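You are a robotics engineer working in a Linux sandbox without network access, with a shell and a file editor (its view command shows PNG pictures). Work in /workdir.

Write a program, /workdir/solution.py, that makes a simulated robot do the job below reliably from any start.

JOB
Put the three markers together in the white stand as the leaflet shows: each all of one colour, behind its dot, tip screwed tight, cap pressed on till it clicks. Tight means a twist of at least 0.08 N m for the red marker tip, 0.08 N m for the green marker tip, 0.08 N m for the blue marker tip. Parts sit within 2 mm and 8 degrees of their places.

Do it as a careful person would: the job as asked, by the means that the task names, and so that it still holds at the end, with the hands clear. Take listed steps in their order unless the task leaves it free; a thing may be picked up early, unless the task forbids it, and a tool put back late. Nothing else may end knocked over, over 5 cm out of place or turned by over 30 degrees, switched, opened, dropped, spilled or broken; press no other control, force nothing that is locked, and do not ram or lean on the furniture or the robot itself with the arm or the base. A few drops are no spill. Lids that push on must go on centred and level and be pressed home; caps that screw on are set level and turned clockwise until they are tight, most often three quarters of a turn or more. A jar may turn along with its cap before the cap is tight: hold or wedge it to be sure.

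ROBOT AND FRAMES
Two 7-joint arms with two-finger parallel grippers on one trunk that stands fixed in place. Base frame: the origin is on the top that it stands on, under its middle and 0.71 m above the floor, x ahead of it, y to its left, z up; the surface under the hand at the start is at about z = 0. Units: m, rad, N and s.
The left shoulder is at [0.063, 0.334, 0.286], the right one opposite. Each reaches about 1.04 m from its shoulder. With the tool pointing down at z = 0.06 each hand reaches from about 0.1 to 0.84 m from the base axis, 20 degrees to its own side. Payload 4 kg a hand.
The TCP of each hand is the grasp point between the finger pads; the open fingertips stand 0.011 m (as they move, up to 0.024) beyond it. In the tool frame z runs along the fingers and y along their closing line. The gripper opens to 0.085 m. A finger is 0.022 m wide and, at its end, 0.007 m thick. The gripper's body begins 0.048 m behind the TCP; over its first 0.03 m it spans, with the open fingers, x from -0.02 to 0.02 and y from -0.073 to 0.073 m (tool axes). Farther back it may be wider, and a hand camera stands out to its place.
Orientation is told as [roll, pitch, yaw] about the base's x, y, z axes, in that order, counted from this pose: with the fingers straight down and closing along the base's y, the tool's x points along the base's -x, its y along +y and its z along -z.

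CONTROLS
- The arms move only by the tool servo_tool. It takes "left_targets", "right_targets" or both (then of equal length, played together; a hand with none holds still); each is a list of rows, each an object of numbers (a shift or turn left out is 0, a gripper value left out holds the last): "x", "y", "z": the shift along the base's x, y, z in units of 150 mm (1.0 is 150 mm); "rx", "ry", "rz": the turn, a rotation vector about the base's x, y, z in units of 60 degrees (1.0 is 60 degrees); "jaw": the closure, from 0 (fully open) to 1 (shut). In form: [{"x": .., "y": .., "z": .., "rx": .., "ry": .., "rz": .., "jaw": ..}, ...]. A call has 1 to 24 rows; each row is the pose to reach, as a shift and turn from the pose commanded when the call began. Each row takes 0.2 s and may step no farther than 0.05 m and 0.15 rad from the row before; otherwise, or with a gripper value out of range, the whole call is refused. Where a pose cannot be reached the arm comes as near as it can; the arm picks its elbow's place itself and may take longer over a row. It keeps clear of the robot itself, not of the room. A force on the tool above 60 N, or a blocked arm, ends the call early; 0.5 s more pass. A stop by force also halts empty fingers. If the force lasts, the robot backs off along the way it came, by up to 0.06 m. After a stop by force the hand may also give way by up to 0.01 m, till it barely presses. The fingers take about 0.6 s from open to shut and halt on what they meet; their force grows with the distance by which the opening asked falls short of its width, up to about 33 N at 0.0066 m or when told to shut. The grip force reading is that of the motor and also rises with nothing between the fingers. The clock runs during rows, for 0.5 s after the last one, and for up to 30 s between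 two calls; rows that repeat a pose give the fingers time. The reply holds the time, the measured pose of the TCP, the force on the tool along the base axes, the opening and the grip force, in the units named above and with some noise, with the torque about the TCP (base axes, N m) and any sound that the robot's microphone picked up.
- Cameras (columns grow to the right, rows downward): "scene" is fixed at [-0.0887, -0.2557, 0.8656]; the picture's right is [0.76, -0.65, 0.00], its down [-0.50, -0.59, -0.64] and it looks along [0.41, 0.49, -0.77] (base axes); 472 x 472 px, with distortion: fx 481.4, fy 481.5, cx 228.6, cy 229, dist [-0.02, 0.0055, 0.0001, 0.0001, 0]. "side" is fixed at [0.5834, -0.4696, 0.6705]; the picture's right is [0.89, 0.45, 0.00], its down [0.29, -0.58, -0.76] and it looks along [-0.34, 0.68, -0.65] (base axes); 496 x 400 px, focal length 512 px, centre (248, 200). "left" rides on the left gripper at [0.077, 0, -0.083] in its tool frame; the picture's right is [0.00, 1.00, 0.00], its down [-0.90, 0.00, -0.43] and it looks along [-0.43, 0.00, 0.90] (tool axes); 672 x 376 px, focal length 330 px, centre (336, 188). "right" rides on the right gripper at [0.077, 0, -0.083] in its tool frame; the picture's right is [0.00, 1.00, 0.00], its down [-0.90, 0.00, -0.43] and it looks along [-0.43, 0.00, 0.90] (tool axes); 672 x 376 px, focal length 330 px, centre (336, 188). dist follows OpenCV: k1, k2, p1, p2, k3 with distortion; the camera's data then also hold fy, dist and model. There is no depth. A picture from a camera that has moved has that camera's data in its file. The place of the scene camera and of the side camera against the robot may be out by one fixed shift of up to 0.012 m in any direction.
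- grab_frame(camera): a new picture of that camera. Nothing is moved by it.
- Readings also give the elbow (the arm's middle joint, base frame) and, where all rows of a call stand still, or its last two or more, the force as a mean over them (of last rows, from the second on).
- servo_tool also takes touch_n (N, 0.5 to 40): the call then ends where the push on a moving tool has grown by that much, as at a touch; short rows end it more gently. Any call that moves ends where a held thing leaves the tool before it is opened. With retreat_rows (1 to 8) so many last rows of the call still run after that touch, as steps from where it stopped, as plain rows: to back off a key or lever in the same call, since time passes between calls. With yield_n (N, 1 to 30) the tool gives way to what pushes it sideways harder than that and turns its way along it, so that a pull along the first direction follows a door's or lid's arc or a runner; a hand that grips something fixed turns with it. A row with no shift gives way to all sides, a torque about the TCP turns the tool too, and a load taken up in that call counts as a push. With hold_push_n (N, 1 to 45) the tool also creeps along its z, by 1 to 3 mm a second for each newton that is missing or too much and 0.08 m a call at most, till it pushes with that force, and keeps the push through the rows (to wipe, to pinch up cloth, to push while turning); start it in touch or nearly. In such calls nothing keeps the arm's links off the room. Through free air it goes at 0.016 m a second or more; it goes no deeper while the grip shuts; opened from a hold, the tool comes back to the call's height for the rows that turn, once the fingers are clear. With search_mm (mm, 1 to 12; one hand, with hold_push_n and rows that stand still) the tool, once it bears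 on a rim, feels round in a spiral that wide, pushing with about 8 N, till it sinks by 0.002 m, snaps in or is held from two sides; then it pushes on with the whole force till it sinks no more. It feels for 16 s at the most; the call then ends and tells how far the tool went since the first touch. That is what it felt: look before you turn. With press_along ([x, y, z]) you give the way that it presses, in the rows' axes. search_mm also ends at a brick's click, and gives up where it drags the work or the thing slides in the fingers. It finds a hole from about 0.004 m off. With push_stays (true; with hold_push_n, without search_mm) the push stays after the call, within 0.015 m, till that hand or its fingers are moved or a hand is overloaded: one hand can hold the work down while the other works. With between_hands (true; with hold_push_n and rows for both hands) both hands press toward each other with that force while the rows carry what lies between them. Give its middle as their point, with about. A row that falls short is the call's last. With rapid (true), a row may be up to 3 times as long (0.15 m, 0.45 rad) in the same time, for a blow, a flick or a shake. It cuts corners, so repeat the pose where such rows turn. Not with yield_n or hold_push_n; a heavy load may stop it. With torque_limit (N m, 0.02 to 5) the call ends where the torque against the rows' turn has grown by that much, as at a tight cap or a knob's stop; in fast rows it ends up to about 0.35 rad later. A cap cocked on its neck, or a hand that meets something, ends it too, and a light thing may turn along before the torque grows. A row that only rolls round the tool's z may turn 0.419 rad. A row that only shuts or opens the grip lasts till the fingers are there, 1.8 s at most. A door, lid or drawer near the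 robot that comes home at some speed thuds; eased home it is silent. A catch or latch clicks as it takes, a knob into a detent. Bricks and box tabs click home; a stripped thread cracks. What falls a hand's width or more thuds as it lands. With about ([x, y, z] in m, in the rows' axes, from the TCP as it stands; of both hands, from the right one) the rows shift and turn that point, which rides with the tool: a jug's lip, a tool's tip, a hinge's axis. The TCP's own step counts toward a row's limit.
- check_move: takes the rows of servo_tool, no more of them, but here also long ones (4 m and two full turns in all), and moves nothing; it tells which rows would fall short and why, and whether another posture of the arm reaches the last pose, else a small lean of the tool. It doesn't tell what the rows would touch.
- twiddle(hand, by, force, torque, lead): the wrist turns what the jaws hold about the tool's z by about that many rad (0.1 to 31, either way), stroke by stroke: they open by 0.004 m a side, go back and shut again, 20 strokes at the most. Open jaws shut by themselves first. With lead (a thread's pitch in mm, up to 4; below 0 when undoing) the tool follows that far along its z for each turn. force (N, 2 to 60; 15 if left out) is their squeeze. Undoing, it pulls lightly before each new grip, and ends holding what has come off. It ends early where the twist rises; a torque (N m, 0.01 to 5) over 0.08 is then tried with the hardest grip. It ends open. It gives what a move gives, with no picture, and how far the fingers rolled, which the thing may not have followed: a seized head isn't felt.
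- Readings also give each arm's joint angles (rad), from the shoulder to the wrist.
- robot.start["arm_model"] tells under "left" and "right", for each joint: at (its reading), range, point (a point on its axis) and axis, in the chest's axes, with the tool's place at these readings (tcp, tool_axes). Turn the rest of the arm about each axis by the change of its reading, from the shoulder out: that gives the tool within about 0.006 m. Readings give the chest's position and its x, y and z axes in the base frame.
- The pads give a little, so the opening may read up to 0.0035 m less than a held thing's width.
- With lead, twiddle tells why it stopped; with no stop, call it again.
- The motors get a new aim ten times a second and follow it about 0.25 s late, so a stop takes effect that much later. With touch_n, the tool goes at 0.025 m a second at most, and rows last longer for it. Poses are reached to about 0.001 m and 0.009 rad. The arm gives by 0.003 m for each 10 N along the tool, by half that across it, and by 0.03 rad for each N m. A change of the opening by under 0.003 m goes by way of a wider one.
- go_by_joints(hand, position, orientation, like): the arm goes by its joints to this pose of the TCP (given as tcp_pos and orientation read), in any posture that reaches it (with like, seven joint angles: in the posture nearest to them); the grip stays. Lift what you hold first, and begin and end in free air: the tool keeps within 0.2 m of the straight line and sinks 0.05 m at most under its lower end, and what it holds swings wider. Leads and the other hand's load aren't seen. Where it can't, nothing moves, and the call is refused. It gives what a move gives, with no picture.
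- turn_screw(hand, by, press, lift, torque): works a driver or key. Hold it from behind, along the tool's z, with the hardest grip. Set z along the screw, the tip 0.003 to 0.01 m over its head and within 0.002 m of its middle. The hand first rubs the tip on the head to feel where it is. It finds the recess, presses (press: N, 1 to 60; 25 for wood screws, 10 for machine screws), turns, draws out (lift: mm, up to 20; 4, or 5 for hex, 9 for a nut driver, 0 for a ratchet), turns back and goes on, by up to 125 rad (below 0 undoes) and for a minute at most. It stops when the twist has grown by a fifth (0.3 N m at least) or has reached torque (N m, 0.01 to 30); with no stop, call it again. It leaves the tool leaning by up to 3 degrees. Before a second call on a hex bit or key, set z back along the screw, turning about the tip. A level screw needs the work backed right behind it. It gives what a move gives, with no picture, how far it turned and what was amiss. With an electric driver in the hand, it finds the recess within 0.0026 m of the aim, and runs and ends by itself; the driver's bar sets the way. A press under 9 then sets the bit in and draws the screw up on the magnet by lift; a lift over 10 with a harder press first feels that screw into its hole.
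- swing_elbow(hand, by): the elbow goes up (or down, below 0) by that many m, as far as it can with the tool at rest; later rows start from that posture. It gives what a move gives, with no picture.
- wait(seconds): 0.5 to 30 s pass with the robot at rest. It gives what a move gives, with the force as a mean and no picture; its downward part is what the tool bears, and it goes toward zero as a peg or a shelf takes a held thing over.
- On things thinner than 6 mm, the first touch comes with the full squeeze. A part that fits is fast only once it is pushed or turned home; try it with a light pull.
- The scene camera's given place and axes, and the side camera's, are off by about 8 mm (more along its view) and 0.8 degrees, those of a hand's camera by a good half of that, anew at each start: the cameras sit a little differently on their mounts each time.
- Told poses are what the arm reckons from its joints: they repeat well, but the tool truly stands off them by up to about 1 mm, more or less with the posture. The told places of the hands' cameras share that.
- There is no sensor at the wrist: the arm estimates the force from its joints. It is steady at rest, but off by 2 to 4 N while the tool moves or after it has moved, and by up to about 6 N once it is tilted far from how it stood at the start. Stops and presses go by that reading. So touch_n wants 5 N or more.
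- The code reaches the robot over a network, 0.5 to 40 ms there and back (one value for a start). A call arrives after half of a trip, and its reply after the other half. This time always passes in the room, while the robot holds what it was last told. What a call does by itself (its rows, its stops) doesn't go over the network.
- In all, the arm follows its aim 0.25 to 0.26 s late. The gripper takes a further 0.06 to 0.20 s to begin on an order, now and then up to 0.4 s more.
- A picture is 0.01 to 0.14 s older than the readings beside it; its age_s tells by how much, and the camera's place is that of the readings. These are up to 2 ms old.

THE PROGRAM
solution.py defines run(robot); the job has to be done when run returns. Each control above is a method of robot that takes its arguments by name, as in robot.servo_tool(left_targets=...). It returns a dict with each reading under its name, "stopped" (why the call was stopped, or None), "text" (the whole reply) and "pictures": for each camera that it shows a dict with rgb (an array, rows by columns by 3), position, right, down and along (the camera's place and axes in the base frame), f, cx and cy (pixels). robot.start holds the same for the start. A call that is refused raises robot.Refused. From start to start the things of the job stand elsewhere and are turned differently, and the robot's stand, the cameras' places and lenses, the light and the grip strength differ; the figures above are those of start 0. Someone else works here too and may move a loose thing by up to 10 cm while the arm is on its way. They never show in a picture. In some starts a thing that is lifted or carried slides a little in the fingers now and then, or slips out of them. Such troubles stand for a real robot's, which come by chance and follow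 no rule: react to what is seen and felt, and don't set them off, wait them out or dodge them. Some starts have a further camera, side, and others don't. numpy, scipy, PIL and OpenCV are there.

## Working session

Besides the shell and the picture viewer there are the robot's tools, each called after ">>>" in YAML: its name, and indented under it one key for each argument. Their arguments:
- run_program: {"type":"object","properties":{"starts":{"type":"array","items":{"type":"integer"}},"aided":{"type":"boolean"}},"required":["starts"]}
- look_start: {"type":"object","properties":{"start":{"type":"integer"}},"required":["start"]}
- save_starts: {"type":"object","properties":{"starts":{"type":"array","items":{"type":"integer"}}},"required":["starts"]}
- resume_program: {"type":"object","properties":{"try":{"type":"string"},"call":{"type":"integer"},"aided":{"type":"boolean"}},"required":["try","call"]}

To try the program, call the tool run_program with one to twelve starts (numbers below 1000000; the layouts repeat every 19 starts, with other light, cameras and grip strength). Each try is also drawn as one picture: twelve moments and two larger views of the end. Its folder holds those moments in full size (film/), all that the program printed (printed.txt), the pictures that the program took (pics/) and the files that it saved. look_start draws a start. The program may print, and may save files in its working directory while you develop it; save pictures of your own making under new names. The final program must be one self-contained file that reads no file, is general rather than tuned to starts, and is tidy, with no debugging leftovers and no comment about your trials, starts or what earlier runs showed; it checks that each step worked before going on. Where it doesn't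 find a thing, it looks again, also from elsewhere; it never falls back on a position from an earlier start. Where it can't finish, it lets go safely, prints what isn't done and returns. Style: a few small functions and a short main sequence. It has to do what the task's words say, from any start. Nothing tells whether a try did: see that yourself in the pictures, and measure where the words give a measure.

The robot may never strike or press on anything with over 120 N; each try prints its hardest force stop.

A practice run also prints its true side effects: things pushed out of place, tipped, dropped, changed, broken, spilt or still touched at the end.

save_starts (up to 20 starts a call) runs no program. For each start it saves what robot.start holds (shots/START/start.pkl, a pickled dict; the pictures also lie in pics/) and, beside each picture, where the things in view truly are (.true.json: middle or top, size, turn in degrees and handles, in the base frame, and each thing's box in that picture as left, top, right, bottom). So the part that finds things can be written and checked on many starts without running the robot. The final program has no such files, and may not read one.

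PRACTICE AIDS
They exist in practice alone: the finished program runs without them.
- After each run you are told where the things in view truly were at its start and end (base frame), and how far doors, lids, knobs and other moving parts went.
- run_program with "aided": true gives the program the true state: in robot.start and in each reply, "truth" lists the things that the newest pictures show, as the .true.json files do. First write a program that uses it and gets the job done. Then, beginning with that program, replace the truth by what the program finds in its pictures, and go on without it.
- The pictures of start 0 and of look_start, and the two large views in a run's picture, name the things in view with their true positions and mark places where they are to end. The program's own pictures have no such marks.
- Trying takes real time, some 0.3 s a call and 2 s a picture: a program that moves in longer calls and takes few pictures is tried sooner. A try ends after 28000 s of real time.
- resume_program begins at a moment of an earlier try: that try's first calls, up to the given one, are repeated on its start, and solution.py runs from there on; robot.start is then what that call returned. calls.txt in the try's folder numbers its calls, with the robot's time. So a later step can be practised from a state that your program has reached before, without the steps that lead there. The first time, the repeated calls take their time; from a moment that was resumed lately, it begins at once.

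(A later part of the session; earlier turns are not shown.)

>>> run_program:
  starts: [100,101,102,103,104,105,106,107,108,109]
  aided: true

```text
start 100: the program ran to its end; ended at 832 s after 456 calls; force stops 0; side effects: none; picture: runs/014_start100/film.png
truly, at the start (base frame, m): marker stand middle [0.287, -0.09, 0.029], turned -94.0 degrees; red marker barrel middle [0.326, -0.236, 0.049], turned 99.0 degrees; red ink cartridge middle [0.377, -0.058, 0.049], turned -90.0 degrees; green marker barrel middle [0.529, -0.053, 0.013], turned 66.0 degrees; green ink cartridge middle [0.445, -0.058, 0.049], turned -90.0 degrees; blue marker barrel middle [0.508, 0.031, 0.013], turned -135.0 degrees; blue ink cartridge middle [0.377, -0.122, 0.049], turned -90.0 degrees; red marker tip middle [0.377, -0.186, 0.038], turned -90.0 degrees; red marker cap middle [0.225, -0.058, 0.035], turned -90.0 degrees; green marker tip middle [0.225, -0.122, 0.038], turned -90.0 degrees; green marker cap middle [0.377, 0.006, 0.035], turned -90.0 degrees; blue marker tip middle [0.225, 0.006, 0.038], turned -90.0 degrees; blue marker cap middle [0.225, -0.186, 0.035], turned -90.0 degrees; phone stand middle [0.452, -0.323, 0.037], turned -114.0 degrees; marker leaflet middle [0.654, 0.092, 0.133], turned -91.0 degrees; olive gel pen cap middle [0.446, 0.067, 0.004], turned 86.0 degrees
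truly, at the end (base frame, m): marker stand middle [0.287, -0.09, 0.029], turned -94.0 degrees; red marker barrel middle [0.296, -0.033, 0.073], turned -94.0 degrees; red ink cartridge middle [0.297, -0.033, 0.088], turned -93.0 degrees; green marker barrel middle [0.293, -0.09, 0.073], turned -96.0 degrees; green ink cartridge middle [0.294, -0.09, 0.088], turned -115.0 degrees; blue marker barrel middle [0.289, -0.148, 0.073], turned -94.0 degrees; blue ink cartridge middle [0.289, -0.149, 0.088], turned -105.0 degrees; red marker tip middle [0.296, -0.033, 0.136], turned 117.0 degrees; red marker cap middle [0.296, -0.033, 0.149], turned -54.0 degrees; green marker tip middle [0.293, -0.09, 0.136], turned 105.0 degrees; green marker cap middle [0.293, -0.09, 0.149], turned -118.0 degrees; blue marker tip middle [0.289, -0.148, 0.136], turned 21.0 degrees; blue marker cap middle [0.289, -0.148, 0.149], turned -100.0 degrees; pen holder middle [0.477, 0.475, 0.051], turned -84.0 degrees; grey rollerball pen middle [0.334, 0.465, 0.005], turned -92.0 degrees; olive gel pen middle [0.333, 0.429, 0.004], turned -94.0 degrees
truly, parts that move: right table drawer slides from 0 (shut) to 280 (open) mm: 0 at the start, 0 to 0 on the way, 0 at the end
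row 2 steps farther than a row can; nothing moved
made-up slip
All three markers are put together.
time 831.8 views 70 tries [1, 3, 3, 1, 1, 1, 3, 1, 1, 1, 1, 1]

start 101: the program ran to its end; ended at 1142 s after 659 calls; force stops 0; side effects: none; picture: runs/014_start101/film.png
truly, at the start (base frame, m): marker stand middle [0.293, 0.002, 0.029], turned -91.0 degrees; red marker barrel middle [0.502, 0.109, 0.049], turned -65.0 degrees; red ink cartridge middle [0.371, 0.032, 0.049], turned -91.0 degrees; green marker barrel middle [0.279, 0.182, 0.049], turned 79.0 degrees; green ink cartridge middle [0.439, 0.03, 0.049], turned -91.0 degrees; blue marker barrel middle [0.328, 0.161, 0.049], turned 23.0 degrees; blue ink cartridge middle [0.37, -0.032, 0.049], turned -91.0 degrees; red marker tip middle [0.369, -0.096, 0.038], turned -91.0 degrees; red marker cap middle [0.21, 0.025, 0.037], turned 114.0 degrees; green marker tip middle [0.218, -0.029, 0.038], turned -91.0 degrees; green marker cap middle [0.373, 0.096, 0.035], turned -91.0 degrees; blue marker tip middle [0.221, 0.099, 0.038], turned -91.0 degrees; blue marker cap middle [0.225, -0.108, 0.037], turned -167.0 degrees; phone stand middle [0.452, -0.223, 0.037], turned -114.0 degrees; frosted gel pen cap middle [0.369, 0.187, 0.004], turned -102.0 degrees; thick marker cap middle [0.342, 0.212, 0.007], turned -125.0 degrees
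truly, at the end (base frame, m): marker stand middle [0.293, 0.001, 0.029], turned -91.0 degrees; red marker barrel middle [0.3, 0.059, 0.073], turned -92.0 degrees; red ink cartridge middle [0.3, 0.059, 0.088], turned -80.0 degrees; green marker barrel middle [0.299, 0.001, 0.073], turned -91.0 degrees; green ink cartridge middle [0.299, 0.001, 0.088], turned -95.0 degrees; blue marker barrel middle [0.298, -0.057, 0.073], turned -91.0 degrees; blue ink cartridge middle [0.298, -0.057, 0.088], turned 100.0 degrees; red marker tip middle [0.3, 0.059, 0.136], turned 111.0 degrees; red marker cap middle [0.3, 0.059, 0.149], turned -66.0 degrees; green marker tip middle [0.299, 0.001, 0.136], turned 74.0 degrees; green marker cap middle [0.299, 0.001, 0.149], turned 106.0 degrees; blue marker tip middle [0.298, -0.057, 0.136], turned 97.0 degrees; blue marker cap middle [0.298, -0.057, 0.149], turned 146.0 degrees; pen holder middle [0.477, 0.575, 0.051], turned -84.0 degrees; thick black marker middle [0.332, 0.503, 0.008], turned -97.0 degrees; olive gel pen middle [0.333, 0.529, 0.004], turned -94.0 degrees
made-up slip
the fingers met something at the blue cartridge
the fingers met something at the blue cartridge
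made-up slip
made-up slip
All three markers are put together.
time 1141.7 views 109 tries [1, 1, 1, 1, 1, 8, 1, 1, 1, 7, 7, 1]

start 102: the program ran to its end; ended at 954 s after 543 calls; force stops 0; side effects: none; picture: runs/014_start102/film.png
truly, at the start (base frame, m): marker stand middle [0.299, 0.01, 0.029], turned -90.0 degrees; red marker barrel middle [0.51, 0.048, 0.049], turned 53.0 degrees; red ink cartridge middle [0.377, 0.042, 0.049], turned -90.0 degrees; green marker barrel middle [0.511, -0.078, 0.049], turned -65.0 degrees; green ink cartridge middle [0.445, 0.042, 0.049], turned -90.0 degrees; blue marker barrel middle [0.514, -0.008, 0.049], turned 59.0 degrees; blue ink cartridge middle [0.377, -0.022, 0.049], turned -90.0 degrees; red marker tip middle [0.377, -0.086, 0.038], turned -90.0 degrees; red marker cap middle [0.209, 0.036, 0.037], turned 1.0 degrees; green marker tip middle [0.225, -0.022, 0.038], turned -90.0 degrees; green marker cap middle [0.377, 0.106, 0.035], turned -90.0 degrees; blue marker tip middle [0.225, 0.106, 0.038], turned -90.0 degrees; blue marker cap middle [0.206, -0.081, 0.037], turned -123.0 degrees; phone stand middle [0.452, -0.223, 0.037], turned -114.0 degrees; olive gel pen cap middle [0.45, 0.164, 0.004], turned 81.0 degrees; frosted gel pen cap middle [0.369, 0.187, 0.004], turned -102.0 degrees
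truly, at the end (base frame, m): marker stand middle [0.299, 0.01, 0.029], turned -90.0 degrees; red marker barrel middle [0.305, 0.068, 0.073], turned -91.0 degrees; red ink cartridge middle [0.305, 0.068, 0.088], turned -152.0 degrees; green marker barrel middle [0.305, 0.01, 0.073], turned -91.0 degrees; green ink cartridge middle [0.306, 0.01, 0.088], turned -97.0 degrees; blue marker barrel middle [0.305, -0.048, 0.073], turned -91.0 degrees; blue ink cartridge middle [0.305, -0.048, 0.088], turned -108.0 degrees; red marker tip middle [0.305, 0.068, 0.136], turned -158.0 degrees; red marker cap middle [0.305, 0.068, 0.149], turned -18.0 degrees; green marker tip middle [0.305, 0.01, 0.136], turned 90.0 degrees; green marker cap middle [0.305, 0.01, 0.149], turned 179.0 degrees; blue marker tip middle [0.305, -0.048, 0.136], turned 92.0 degrees; blue marker cap middle [0.305, -0.048, 0.149], turned -107.0 degrees; pen holder middle [0.477, 0.575, 0.051], turned -84.0 degrees; thick black marker middle [0.332, 0.503, 0.008], turned -97.0 degrees; wooden pen tray middle [0.285, -0.55, 0.012], turned 0.0 degrees
made-up slip
made-up slip
made-up slip
All three markers are put together.
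time 953.5 views 87 tries [1, 1, 1, 3, 1, 1, 10, 3, 1, 1, 3, 1]

start 103: the program ran to its end; ended at 1003 s after 561 calls; force stops 0; side effects: none; picture: runs/014_start103/film.png
truly, at the start (base frame, m): marker stand middle [0.299, 0.11, 0.029], turned -90.0 degrees; red marker barrel middle [0.298, -0.071, 0.049], turned -149.0 degrees; red ink cartridge middle [0.377, 0.142, 0.049], turned -90.0 degrees; green marker barrel middle [0.505, 0.006, 0.049], turned 143.0 degrees; green ink cartridge middle [0.445, 0.142, 0.049], turned -90.0 degrees; blue marker barrel middle [0.512, 0.095, 0.049], turned -94.0 degrees; blue ink cartridge middle [0.377, 0.078, 0.049], turned -90.0 degrees; red marker tip middle [0.377, 0.014, 0.038], turned -90.0 degrees; red marker cap middle [0.214, 0.155, 0.037], turned -144.0 degrees; green marker tip middle [0.225, 0.078, 0.038], turned -90.0 degrees; green marker cap middle [0.361, 0.213, 0.029], turned -102.0 degrees; blue marker tip middle [0.216, 0.206, 0.04], turned -121.0 degrees; blue marker cap middle [0.225, 0.014, 0.035], turned -90.0 degrees; phone stand middle [0.452, -0.123, 0.037], turned -114.0 degrees; plain twin-tip pen cap middle [0.372, 0.362, 0.004], turned -142.0 degrees; peach gel pen cap middle [0.357, 0.344, 0.005], turned -170.0 degrees
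truly, at the end (base frame, m): marker stand middle [0.299, 0.11, 0.029], turned -90.0 degrees; red marker barrel middle [0.305, 0.168, 0.073], turned -91.0 degrees; red ink cartridge middle [0.304, 0.168, 0.088], turned -27.0 degrees; green marker barrel middle [0.305, 0.11, 0.073], turned -91.0 degrees; green ink cartridge middle [0.306, 0.109, 0.088], turned -108.0 degrees; blue marker barrel middle [0.305, 0.052, 0.073], turned -91.0 degrees; blue ink cartridge middle [0.305, 0.051, 0.088], turned -109.0 degrees; red marker tip middle [0.305, 0.168, 0.136], turned -28.0 degrees; red marker cap middle [0.305, 0.168, 0.149], turned -163.0 degrees; green marker tip middle [0.305, 0.11, 0.136], turned 70.0 degrees; green marker cap middle [0.305, 0.11, 0.149], turned 59.0 degrees; blue marker tip middle [0.305, 0.052, 0.136], turned 45.0 degrees; blue marker cap middle [0.305, 0.052, 0.149], turned -118.0 degrees; black sign pen middle [0.357, 0.539, 0.005], turned -99.0 degrees; grey twin-tip pen middle [0.337, 0.556, 0.004], turned -100.0 degrees; peach gel pen middle [0.346, 0.565, 0.005], turned -99.0 degrees
truly, parts that move: right table drawer slides from 0 (shut) to 280 (open) mm: 0 at the start, 0 to 0 on the way, 0 at the end
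made-up slip
made-up slip
made-up slip
All three markers are put together.
time 1002.7 views 93 tries [1, 1, 1, 12, 1, 1, 5, 1, 1, 1, 2, 1]

start 104: the program ran to its end; ended at 912 s after 552 calls; force stops 0; side effects: none; picture: runs/014_start104/film.png
truly, at the start (base frame, m): marker stand middle [0.3, -0.038, 0.029], turned 91.0 degrees; red marker barrel middle [0.518, 0.064, 0.049], turned 107.0 degrees; red ink cartridge middle [0.379, 0.011, 0.049], turned -90.0 degrees; green marker barrel middle [0.333, 0.168, 0.049], turned 159.0 degrees; green ink cartridge middle [0.447, 0.012, 0.049], turned -90.0 degrees; blue marker barrel middle [0.446, 0.232, 0.013], turned -2.0 degrees; blue ink cartridge middle [0.38, -0.053, 0.049], turned -90.0 degrees; red marker tip middle [0.38, -0.117, 0.038], turned -90.0 degrees; red marker cap middle [0.227, 0.011, 0.035], turned -90.0 degrees; green marker tip middle [0.21, -0.067, 0.04], turned -178.0 degrees; green marker cap middle [0.379, 0.075, 0.035], turned -90.0 degrees; blue marker tip middle [0.227, 0.075, 0.038], turned -90.0 degrees; blue marker cap middle [0.228, -0.117, 0.035], turned -90.0 degrees; marker leaflet middle [0.659, 0.124, 0.133], turned -93.0 degrees; olive gel pen cap middle [0.45, 0.164, 0.004], turned 81.0 degrees; frosted gel pen cap middle [0.369, 0.187, 0.004], turned -102.0 degrees
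truly, at the end (base frame, m): marker stand middle [0.3, -0.038, 0.029], turned 91.0 degrees; red marker barrel middle [0.294, -0.096, 0.073], turned 92.0 degrees; red ink cartridge middle [0.294, -0.096, 0.088], turned -111.0 degrees; green marker barrel middle [0.293, -0.038, 0.073], turned 92.0 degrees; green ink cartridge middle [0.293, -0.038, 0.088], turned -101.0 degrees; blue marker barrel middle [0.292, 0.019, 0.073], turned 92.0 degrees; blue ink cartridge middle [0.292, 0.019, 0.088], turned -80.0 degrees; red marker tip middle [0.294, -0.096, 0.136], turned 98.0 degrees; red marker cap middle [0.294, -0.096, 0.149], turned 147.0 degrees; green marker tip middle [0.168, 0.064, 0.011], turned 31.0 degrees; green marker cap middle [0.379, 0.075, 0.035], turned -90.0 degrees; blue marker tip middle [0.292, 0.019, 0.136], turned 44.0 degrees; blue marker cap middle [0.292, 0.019, 0.149], turned -74.0 degrees; pen holder middle [0.477, 0.575, 0.051], turned -84.0 degrees; thick black marker middle [0.332, 0.503, 0.008], turned -97.0 degrees; grey rollerball pen middle [0.334, 0.565, 0.005], turned -92.0 degrees
made-up slip
made-up slip
the fingers missed the green tip
the fingers met something at the green tip
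the fingers missed the green tip
made-up slip
the right hand did not get there: stopped in row 3 (right hand): the held thing left the tool; the commanded pose is now the measured one
Not done: green tip, green cap
time 912.5 views 95 tries [1, 4, 2, 3, 1, 1, 1, 15, 1, 1, 0, 1]

start 105: the program ran to its end; ended at 834 s after 454 calls; force stops 0; side effects: none; picture: runs/014_start105/film.png
truly, at the start (base frame, m): marker stand middle [0.299, -0.09, 0.029], turned -90.0 degrees; red marker barrel middle [0.286, 0.073, 0.049], turned -75.0 degrees; red ink cartridge middle [0.377, -0.058, 0.049], turned -90.0 degrees; green marker barrel middle [0.377, -0.265, 0.049], turned 54.0 degrees; green ink cartridge middle [0.445, -0.058, 0.049], turned -90.0 degrees; blue marker barrel middle [0.43, -0.237, 0.049], turned -103.0 degrees; blue ink cartridge middle [0.377, -0.122, 0.049], turned -90.0 degrees; red marker tip middle [0.377, -0.186, 0.038], turned -90.0 degrees; red marker cap middle [0.215, -0.069, 0.037], turned 34.0 degrees; green marker tip middle [0.225, -0.122, 0.038], turned -90.0 degrees; green marker cap middle [0.377, 0.006, 0.035], turned -90.0 degrees; blue marker tip middle [0.225, 0.006, 0.038], turned -90.0 degrees; blue marker cap middle [0.225, -0.186, 0.035], turned -90.0 degrees; wooden pen tray middle [0.285, -0.65, 0.012], turned 0.0 degrees; wiping cloth middle [0.525, -0.67, 0.001], its own corners [[0.426, -0.562, 0.001], [0.415, -0.755, 0.003], [0.611, -0.769, 0.004], [0.623, -0.575, 0.003]], 100% lying open; phone stand middle [0.452, -0.323, 0.037], turned -114.0 degrees
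truly, at the end (base frame, m): marker stand middle [0.299, -0.09, 0.029], turned -90.0 degrees; red marker barrel middle [0.305, -0.032, 0.073], turned -89.0 degrees; red ink cartridge middle [0.304, -0.031, 0.088], turned -87.0 degrees; green marker barrel middle [0.305, -0.09, 0.073], turned 2.0 degrees; green ink cartridge middle [0.306, -0.09, 0.088], turned -107.0 degrees; blue marker barrel middle [0.305, -0.148, 0.073], turned -89.0 degrees; blue ink cartridge middle [0.304, -0.148, 0.088], turned -101.0 degrees; red marker tip middle [0.305, -0.032, 0.136], turned 119.0 degrees; red marker cap middle [0.305, -0.032, 0.149], turned 50.0 degrees; green marker tip middle [0.305, -0.09, 0.136], turned 54.0 degrees; green marker cap middle [0.305, -0.09, 0.149], turned -103.0 degrees; blue marker tip middle [0.305, -0.148, 0.136], turned 101.0 degrees; blue marker cap middle [0.305, -0.148, 0.149], turned -18.0 degrees; pen holder middle [0.477, 0.476, 0.051], turned -83.0 degrees; grey rollerball pen middle [0.334, 0.465, 0.005], turned -92.0 degrees; olive gel pen middle [0.333, 0.429, 0.004], turned -94.0 degrees
made-up slip
the green cartridge did not go in
All three markers are put together.
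time 834.1 views 72 tries [4, 1, 1, 1, 2, 1, 1, 1, 1, 1, 1, 1]

start 106: the program ran to its end; ended at 1029 s after 572 calls; force stops 0; side effects: none; picture: runs/014_start106/film.png
truly, at the start (base frame, m): marker stand middle [0.249, 0.01, 0.029], turned -90.0 degrees; red marker barrel middle [0.395, 0.224, 0.049], turned -115.0 degrees; red ink cartridge middle [0.327, 0.042, 0.049], turned -90.0 degrees; green marker barrel middle [0.223, 0.18, 0.049], turned 88.0 degrees; green ink cartridge middle [0.395, 0.042, 0.049], turned -90.0 degrees; blue marker barrel middle [0.15, -0.14, 0.049], turned 20.0 degrees; blue ink cartridge middle [0.327, -0.022, 0.049], turned -90.0 degrees; red marker tip middle [0.338, -0.079, 0.04], turned -172.0 degrees; red marker cap middle [0.175, 0.042, 0.035], turned -90.0 degrees; green marker tip middle [0.175, -0.022, 0.038], turned -90.0 degrees; green marker cap middle [0.327, 0.106, 0.035], turned -90.0 degrees; blue marker tip middle [0.175, 0.106, 0.038], turned -90.0 degrees; blue marker cap middle [0.175, -0.086, 0.035], turned -90.0 degrees; phone stand middle [0.402, -0.223, 0.037], turned -114.0 degrees; marker leaflet middle [0.6, 0.147, 0.133], turned -84.0 degrees; flask lid middle [0.717, -0.138, 0.147], turned -90.0 degrees
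truly, at the end (base frame, m): marker stand middle [0.249, 0.01, 0.029], turned -90.0 degrees; red marker barrel middle [0.255, 0.069, 0.073], turned -90.0 degrees; red ink cartridge middle [0.254, 0.069, 0.088], turned -81.0 degrees; green marker barrel middle [0.255, 0.01, 0.073], turned -91.0 degrees; green ink cartridge middle [0.255, 0.01, 0.088], turned -88.0 degrees; blue marker barrel middle [0.254, -0.048, 0.073], turned -90.0 degrees; blue ink cartridge middle [0.254, -0.049, 0.088], turned -102.0 degrees; red marker tip middle [0.255, 0.069, 0.136], turned 25.0 degrees; red marker cap middle [0.255, 0.069, 0.149], turned -103.0 degrees; green marker tip middle [0.255, 0.01, 0.136], turned 123.0 degrees; green marker cap middle [0.255, 0.01, 0.149], turned -107.0 degrees; blue marker tip middle [0.254, -0.048, 0.136], turned 90.0 degrees; blue marker cap middle [0.254, -0.048, 0.149], turned 150.0 degrees; pen holder middle [0.427, 0.576, 0.051], turned -83.0 degrees; aqua click pen middle [0.35, 0.506, 0.005], turned -104.0 degrees; thick black marker middle [0.282, 0.503, 0.008], turned -97.0 degrees
made-up slip
made-up slip
made-up slip
All three markers are put together.
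time 1028.7 views 94 tries [1, 13, 1, 1, 6, 1, 1, 1, 1, 1, 1, 1]

start 107: the program ran to its end; ended at 336 s after 241 calls; force stops 0; side effects: none; picture: runs/014_start107/film.png
truly, at the start (base frame, m): marker stand middle [0.249, 0.11, 0.029], turned -90.0 degrees; red marker barrel middle [0.459, -0.026, 0.049], turned -67.0 degrees; red ink cartridge middle [0.327, 0.142, 0.049], turned -90.0 degrees; green marker barrel middle [0.401, 0.294, 0.049], turned -112.0 degrees; green ink cartridge middle [0.395, 0.142, 0.049], turned -90.0 degrees; blue marker barrel middle [0.336, 0.348, 0.013], turned -94.0 degrees; blue ink cartridge middle [0.327, 0.078, 0.049], turned -90.0 degrees; red marker tip middle [0.319, -0.001, 0.04], turned -129.0 degrees; red marker cap middle [0.17, 0.123, 0.037], turned 137.0 degrees; green marker tip middle [0.175, 0.078, 0.038], turned -90.0 degrees; green marker cap middle [0.316, 0.199, 0.037], turned 5.0 degrees; blue marker tip middle [0.175, 0.206, 0.038], turned -90.0 degrees; blue marker cap middle [0.175, 0.014, 0.035], turned -90.0 degrees; phone stand middle [0.402, -0.123, 0.037], turned -114.0 degrees; marker work board middle [0.285, 0.11, 0.008], turned -90.0 degrees; marker leaflet middle [0.568, 0.254, 0.133], turned -86.0 degrees
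truly, at the end (base frame, m): marker stand middle [0.249, 0.11, 0.029], turned -90.0 degrees; red marker barrel middle [0.255, 0.168, 0.073], turned -91.0 degrees; red ink cartridge middle [0.327, 0.142, 0.049], turned -90.0 degrees; green marker barrel middle [0.54, -0.098, 0.013], turned -90.0 degrees; green ink cartridge middle [0.395, 0.142, 0.049], turned -90.0 degrees; blue marker barrel middle [0.255, 0.052, 0.073], turned -88.0 degrees; blue ink cartridge middle [0.327, 0.078, 0.049], turned -90.0 degrees; red marker tip middle [0.319, -0.001, 0.04], turned -129.0 degrees; red marker cap middle [0.17, 0.123, 0.037], turned 137.0 degrees; green marker tip middle [0.175, 0.078, 0.038], turned -90.0 degrees; green marker cap middle [0.316, 0.199, 0.037], turned 5.0 degrees; blue marker tip middle [0.175, 0.206, 0.038], turned -90.0 degrees; blue marker cap middle [0.175, 0.014, 0.035], turned -90.0 degrees; remote control middle [0.679, -0.092, 0.007], turned -99.0 degrees; vacuum flask middle [0.717, -0.038, 0.073], turned -90.0 degrees; phone stand middle [0.402, -0.123, 0.037], turned -114.0 degrees
made-up slip
the left hand did not get there: out of reach
no way was found to move the green barrel
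the left hand did not get there: out of reach
no way was found to move the green barrel
the hands could not get clear
the left hand did not get there: out of reach
Not done: green barrel, red cartridge, green cartridge, blue cartridge, red tip, green tip, blue tip, red cap, green cap, blue cap
time 335.9 views 48 tries [1, 7, 4, 0, 0, 0, 0, 0, 0, 0, 0, 0]

start 108: the program ran to its end; ended at 938 s after 527 calls; force stops 0; side effects: none; picture: runs/014_start108/film.png
truly, at the start (base frame, m): marker stand middle [0.313, -0.076, 0.029], turned -90.0 degrees; red marker barrel middle [0.187, -0.22, 0.013], turned 130.0 degrees; red ink cartridge middle [0.391, -0.044, 0.049], turned -90.0 degrees; green marker barrel middle [0.395, -0.235, 0.049], turned 67.0 degrees; green ink cartridge middle [0.459, -0.044, 0.049], turned -90.0 degrees; blue marker barrel middle [0.217, 0.098, 0.049], turned 172.0 degrees; blue ink cartridge middle [0.391, -0.108, 0.049], turned -90.0 degrees; red marker tip middle [0.391, -0.172, 0.038], turned -90.0 degrees; red marker cap middle [0.225, -0.032, 0.037], turned -128.0 degrees; green marker tip middle [0.225, -0.088, 0.04], turned 72.0 degrees; green marker cap middle [0.391, 0.02, 0.035], turned -90.0 degrees; blue marker tip middle [0.239, 0.02, 0.038], turned -90.0 degrees; blue marker cap middle [0.239, -0.172, 0.035], turned -90.0 degrees; phone stand middle [0.452, -0.323, 0.037], turned -114.0 degrees; scribble pad middle [0.236, -0.392, 0.005], turned -79.0 degrees; marker leaflet middle [0.66, 0.128, 0.133], turned -82.0 degrees
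truly, at the end (base frame, m): marker stand middle [0.313, -0.076, 0.029], turned -90.0 degrees; red marker barrel middle [0.319, -0.018, 0.073], turned -91.0 degrees; red ink cartridge middle [0.318, -0.017, 0.088], turned 156.0 degrees; green marker barrel middle [0.319, -0.076, 0.073], turned -91.0 degrees; green ink cartridge middle [0.319, -0.075, 0.088], turned -81.0 degrees; blue marker barrel middle [0.319, -0.134, 0.073], turned -89.0 degrees; blue ink cartridge middle [0.319, -0.134, 0.088], turned -87.0 degrees; red marker tip middle [0.319, -0.018, 0.136], turned 125.0 degrees; red marker cap middle [0.319, -0.018, 0.149], turned -125.0 degrees; green marker tip middle [0.319, -0.076, 0.136], turned -125.0 degrees; green marker cap middle [0.319, -0.076, 0.149], turned -107.0 degrees; blue marker tip middle [0.319, -0.134, 0.136], turned 121.0 degrees; blue marker cap middle [0.319, -0.134, 0.149], turned -20.0 degrees; pen holder middle [0.477, 0.475, 0.051], turned -84.0 degrees; grey rollerball pen middle [0.334, 0.465, 0.005], turned -92.0 degrees; olive gel pen middle [0.333, 0.429, 0.004], turned -94.0 degrees
made-up slip
made-up slip
made-up slip
All three markers are put together.
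time 937.6 views 83 tries [6, 1, 1, 6, 1, 1, 1, 1, 1, 1, 1, 1]

start 109: the program ran to its end; ended at 812 s after 542 calls; force stops 0; side effects: none; picture: runs/014_start109/film.png
truly, at the start (base frame, m): marker stand middle [0.299, 0.06, 0.029], turned -90.0 degrees; red marker barrel middle [0.507, 0.033, 0.049], turned -145.0 degrees; red ink cartridge middle [0.377, 0.092, 0.049], turned -90.0 degrees; green marker barrel middle [0.504, 0.197, 0.049], turned 70.0 degrees; green ink cartridge middle [0.445, 0.092, 0.049], turned -90.0 degrees; blue marker barrel middle [0.42, -0.09, 0.049], turned -79.0 degrees; blue ink cartridge middle [0.377, 0.028, 0.049], turned -90.0 degrees; red marker tip middle [0.364, -0.023, 0.04], turned 105.0 degrees; red marker cap middle [0.232, 0.079, 0.037], turned -47.0 degrees; green marker tip middle [0.225, 0.028, 0.038], turned -90.0 degrees; green marker cap middle [0.377, 0.156, 0.035], turned -90.0 degrees; blue marker tip middle [0.225, 0.156, 0.038], turned -90.0 degrees; blue marker cap middle [0.225, -0.036, 0.035], turned -90.0 degrees; phone stand middle [0.452, -0.173, 0.037], turned -114.0 degrees; long grey twin marker cap middle [0.363, 0.377, 0.012], turned -88.0 degrees; plain twin-tip pen cap middle [0.372, 0.312, 0.004], turned -142.0 degrees
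truly, at the end (base frame, m): marker stand middle [0.299, 0.06, 0.029], turned -90.0 degrees; red marker barrel middle [0.305, 0.118, 0.073], turned -91.0 degrees; red ink cartridge middle [0.305, 0.117, 0.088], turned -110.0 degrees; green marker barrel middle [0.305, 0.06, 0.073], turned -89.0 degrees; green ink cartridge middle [0.306, 0.06, 0.088], turned -113.0 degrees; blue marker barrel middle [0.305, 0.002, 0.073], turned -90.0 degrees; blue ink cartridge middle [0.305, 0.002, 0.088], turned -103.0 degrees; red marker tip middle [0.305, 0.118, 0.136], turned 44.0 degrees; red marker cap middle [0.305, 0.118, 0.149], turned -45.0 degrees; green marker tip middle [0.438, 0.288, 0.011], turned 168.0 degrees; green marker cap middle [0.377, 0.156, 0.035], turned -90.0 degrees; blue marker tip middle [0.305, 0.002, 0.136], turned 80.0 degrees; blue marker cap middle [0.305, 0.002, 0.149], turned -86.0 degrees; thick black marker middle [0.332, 0.553, 0.008], turned -97.0 degrees; peach gel pen middle [0.346, 0.515, 0.005], turned -99.0 degrees; black double marker middle [0.367, 0.522, 0.005], turned -99.0 degrees
truly, parts that move: right table drawer slides from 0 (shut) to 280 (open) mm: 0 at the start, 0 to 0 on the way, 0 at the end
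made-up slip
made-up slip
Not done: green tip, green cap
time 811.9 views 86 tries [1, 1, 1, 3, 1, 1, 1, 15, 1, 1, 0, 1]
```

```bash
cd /workdir; grep -v "^      \." runs/014_start107/log.txt | cut -c1-230 | sed -n 15,70p; tail -22 runs/014_start107/log.txt | cut -c1-300
```

```text
  best_plan (0.8s) blue barrel try 0 cost 27.7 left final=False pick[0.3318 0.3279 0.0354] roll 224 lean 46 gz 0.028 put[ 0.491  -0.264   0.0279] roll 214 lean 45 goaltilt 0
  approach (0.1s) True blue barrel: at [337.1 348.   12.9] tilt 90.2 yaw 168 | err [ 1.1  0.  -0.1] true tilt 90 yaw -4 lk 0.97
  see_load (0.0s) True blue barrel: at [ 512.2 -275.   133.8] tilt 1.6 yaw 61 | err [ 0.2  0.  -0.2] true tilt 1 yaw 60 lk 0.83/1.0 in tool [-3.  -0.  38.1] axis [ 0.69  -0.007 -0.724]
  put (0.1s) blue barrel released
  best_plan (0.2s) red barrel try 0 cost 2.1 right final=True pick[ 0.4592 -0.0262  0.0834] roll 300 lean 0 gz 0.085 put[0.2547 0.1679 0.109 ] roll 246 lean 0 goaltilt 0
  approach (0.2s) True red barrel: at [459.7 -26.3  46.7] tilt 0.0 yaw 23 | err [ 0.7 -0.3 -2.3] true tilt 0 yaw 23 lk 0.92
  see_load (0.0s) True red barrel: at [254.7 168.3 163.6] tilt 0.9 yaw 0 | err [ 0.7  0.3 -0.4] true tilt 1 yaw 0 lk 0.96/1.0 in tool [ 0.8 -0.8 82.9] axis [-0.001  0.017 -1.   ]
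  see_seat (0.0s) True stand: at [248.8 109.4  29. ] tilt 0.0 yaw -0 | err [-0.2 -0.6  0. ] true tilt 0 yaw 0 lk 0.88/1.0
  put (0.1s) red barrel released
  best_plan (0.1s) blue barrel try 1 cost 1.6 right final=True pick[ 0.51  -0.275  0.085] roll 53 lean 0 gz 0.085 put[0.2553 0.0514 0.109 ] roll 296 lean 0 goaltilt 0
  ** FAULT belief blue barrel: at [ 424.5 -224.8   48.6] tilt 0.0 yaw 34 | err [-83.5  49.2  -0.4] true tilt 0 yaw 60
  approach (0.2s) False blue barrel: at [ 424.5 -224.8   48.6] tilt 0.0 yaw 34 LOST | err [-83.5  49.2  -0.4] true tilt 0 yaw 60 lk 0.00
  notice_changes (0.1s) ['blue barrel']
  find_again (0.7s) blue barrel: at [ 508.6 -274.4   48.7] tilt 0.6 yaw 61 | err [ 0.6 -0.4 -0.3] true tilt 0 yaw 60
  best_plan (0.1s) blue barrel try 3 cost 2.0 right final=True pick[ 0.5085 -0.274   0.085 ] roll 67 lean 1 gz 0.085 put[0.2534 0.0524 0.109 ] roll 311 lean 0 goaltilt 0
  approach (0.2s) True blue barrel: at [ 508.1 -274.7   47.8] tilt 0.0 yaw 59 | err [ 0.1 -0.7 -1.2] true tilt 0 yaw 60 lk 0.88
  see_load (0.0s) True blue barrel: at [252.7  52.3 159.9] tilt 1.1 yaw -1 | err [-0.3  0.3 -0.1] true tilt 1 yaw 0 lk 0.97/1.0 in tool [ 1.   0.1 85.2] axis [-0.006  0.011 -1.   ]
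  see_seat (0.0s) True stand: at [248.3 109.6  29. ] tilt 0.0 yaw 0 | err [-0.7 -0.4  0. ] true tilt 0 yaw 0 lk 0.93/1.0
  put (0.2s) blue barrel released
  best_plan (0.1s) green barrel try 0 cost 3.4 left final=True pick[0.4008 0.2939 0.0838] roll 60 lean 1 gz 0.085 put[0.2548 0.1096 0.109 ] roll 125 lean 0 goaltilt 0
  ** FAULT belief green barrel: at [461.  342.4  47.4] tilt 0.6 yaw 16 | err [60.  48.4 -1.6] true tilt 0 yaw -22
  approach (0.2s) False green barrel: at [461.  342.4  47.4] tilt 0.6 yaw 16 LOST | err [60.  48.4 -1.6] true tilt 0 yaw -22 lk 0.00
  seen_at_seat (0.0s) False green barrel: at [461.  342.4  47.4] tilt 0.6 yaw 16 LOST | err [60.  48.4 -1.6] true tilt 0 yaw -22 lk 0.00/1.0 off [205.5 232.8 -25.2]
  notice_changes (0.1s) ['green barrel']
  find_again (0.9s) green barrel: at [399.8 294.   46.4] tilt 2.3 yaw -44 | err [-1.2  0.  -2.6] true tilt 0 yaw -22
  best_plan (0.0s) green barrel try 2 cost 3.1 left final=True pick[0.4012 0.2936 0.0827] roll 203 lean 2 gz 0.085 put[0.2552 0.1099 0.109 ] roll 289 lean 0 goaltilt 0
  approach (0.2s) True green barrel: at [401.1 293.9  46.5] tilt 0.0 yaw -45 | err [ 0.1 -0.1 -2.5] true tilt 0 yaw -22 lk 0.84
  ** FAULT drop green barrel at [0.3768 0.2636 0.2261]
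  !! put made-up slip
  recover (0.0s) ok
  seen_at_seat (0.0s) False green barrel: at [352.1 233.4 189.1] tilt 0.5 yaw -30 LOST | err [-60.9 -51.6 174.1] true tilt 93 yaw 166 lk 0.00/1.0 off [ 96.6 123.3 116.5]
  notice_changes (0.1s) ['green barrel']
  find_again (0.9s) green barrel: at [413.1 284.8  13.9] tilt 94.2 yaw -94 | err [ 0.1 -0.2 -1.1] true tilt 93 yaw 166
  best_plan (1.0s) green barrel try 4 cost 24.9 left final=False pick[0.371  0.2886 0.0354] roll 182 lean 19 gz 0.005 put[ 0.545  -0.0563  0.0314] roll 134 lean 15 goaltilt 90
  approach (0.1s) True green barrel: at [414.  284.8  14.5] tilt 95.2 yaw -93 | err [ 1.  -0.2 -0.5] true tilt 93 yaw 166 lk 0.83
  see_load (0.0s) True green barrel: at [545.3 -98.7  98. ] tilt 85.8 yaw 180 | err [ 0.3 -0.7 -0. ] true tilt 86 yaw 132 lk 0.94/1.0 in tool [ 0.5 -0.1 24. ] axis [ 0.945 -0.003 -0.327]
  !! put the left hand did not get there: out of reach
  !! best_plan no way was found to move the green barrel
  !! recover no way was found to move the green barrel
  !! recover the left hand did not get there: out of reach
  !! best_plan no way was found to move the green barrel
  !! recover no way was found to move the green barrel
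      . mv l 315.4 [0.5443, -0.0575, 0.1656] [0, -15, 90] F [3.7, 1.5, -1.5] w 0.0268 j 0.8 1.0 0.1 0.7 0.1 1.6 0.8 ez 0.5  
      . mv l 316.4 [0.5453, -0.0556, 0.1173] [0, -15, 90] F [1.3, 1.2, 1.8] w 0.0268 j 0.8 1.1 0.1 0.7 0.1 1.5 0.8 ez 0.49  
      . view 47
  see_load (0.0s) True green barrel: at [545.3 -98.7  98. ] tilt 85.8 yaw 180 | err [ 0.3 -0.7 -0. ] true tilt 86 yaw 132 lk 0.94/1.0 in tool [ 0.5 -0.1 24. ] axis [ 0.945 -0.003 -0.327]
      . mv l 320.9 [0.5486, -0.0575, 0.0557] [12, -19, 86] F [0.6, 0.8, -1.0] w 0.0268 j 0.7 1.5 -0.9 0.1 1.0 2.0 0.9 ez 0.33  
      . mv l 321.6 [0.5486, -0.0575, 0.0558] [12, -19, 86] F [1.1, 1.0, -0.3] w 0.0268 j 0.7 1.5 -0.9 0.1 1.0 2.0 0.9 ez 0.33  ['left hand out of reach, approached as far as the arm can: row 1 (row 1: joint 4 at its end (1 is at the shoulder); short by 0.003 m and 0.017 rad)']
  !! put the left hand did not get there: out of reach
      . mv l 323.5 [0.5471, -0.0575, 0.0758] [12, -19, 86] F [0.9, 0.5, -0.3] w 0.0268 j 0.7 1.5 -0.8 0.0 1.0 2.0 0.9 ez 0.33  
      . check left ['left hand would fall short: row 1, 2, 3 (row 1: joint 4, 6 at its end (1 is at the shoulder); short by 0.124 m and 0.0 rad; another posture of the arm reaches the last pose)']
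      . check left ['left hand would fall short: row 1, 2, 3 (row 1: joint 4, 6 at its end (1 is at the shoulder); short by 0.124 m and 0.0 rad; another posture of the arm reaches the last pose)']
  !! best_plan no way was found to move the green barrel
  !! recover no way was found to move the green barrel
      . mv l 325.4 [0.5474, -0.0573, 0.0758] [12, -19, 86] F [1.3, 0.1, -0.4] w 0.0268 j 0.7 1.5 -0.8 0.0 1.0 2.0 0.9 ez 0.33  ['left hand out of reach, approached as far as the arm can: row 1 (row 1: joint 4, 6 at its end (1 is at the shoulder); short by 0.02 m and 0.0 rad)']
  !! recover the left hand did not get there: out of reach
      . mv l 328.8 [0.547, -0.056, 0.0957] [12, -18, 86] F [1.1, 2.6, 1.3] w 0.0268 j 0.7 1.4 -1.0 0.0 1.1 2.0 0.9 ez 0.34  
      . check left ['left hand would fall short: row 1, 2, 3 (row 1: joint 4, 6 at its end (1 is at the shoulder); short by 0.083 m and 0.017 rad; another posture of the arm reaches the last pose)']
      . check left ['left hand would fall short: row 1, 2, 3 (row 1: joint 4, 6 at its end (1 is at the shoulder); short by 0.083 m and 0.017 rad; another posture of the arm reaches the last pose)']
  !! best_plan no way was found to move the green barrel
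  !! recover no way was found to move the green barrel
      . mv l 333.2 [0.548, -0.0575, 0.0382] [12, -18, 86] F [3.4, 1.3, 1.5] w 0.0264 j 0.7 1.5 -1.6 0.2 1.6 2.0 0.8 ez 0.31 {'touch_n': 8} ['stopped in row 17 (left hand): TOUCH']
      . mv l 334.6 [0.5481, -0.0575, 0.0381] [12, -18, 86] F [2.7, 1.0, 1.2] w 0.0363 j 0.7 1.5 -1.6 0.2 1.6 2.0 0.8 ez 0.31  
      . mv l 335.9 [0.5485, -0.0576, 0.1] [11, -18, 86] F [2.8, 0.0, -1.1] w 0.0361 j 0.7 1.4 -1.5 0.0 1.6 2.0 0.9 ez 0.34  ['left hand out of reach, approached as far as the arm can: row 2 (row 2: joint 4, 6 at its end (1 is at the shoulder); short by 0.022 m and 0.017 rad)']
```

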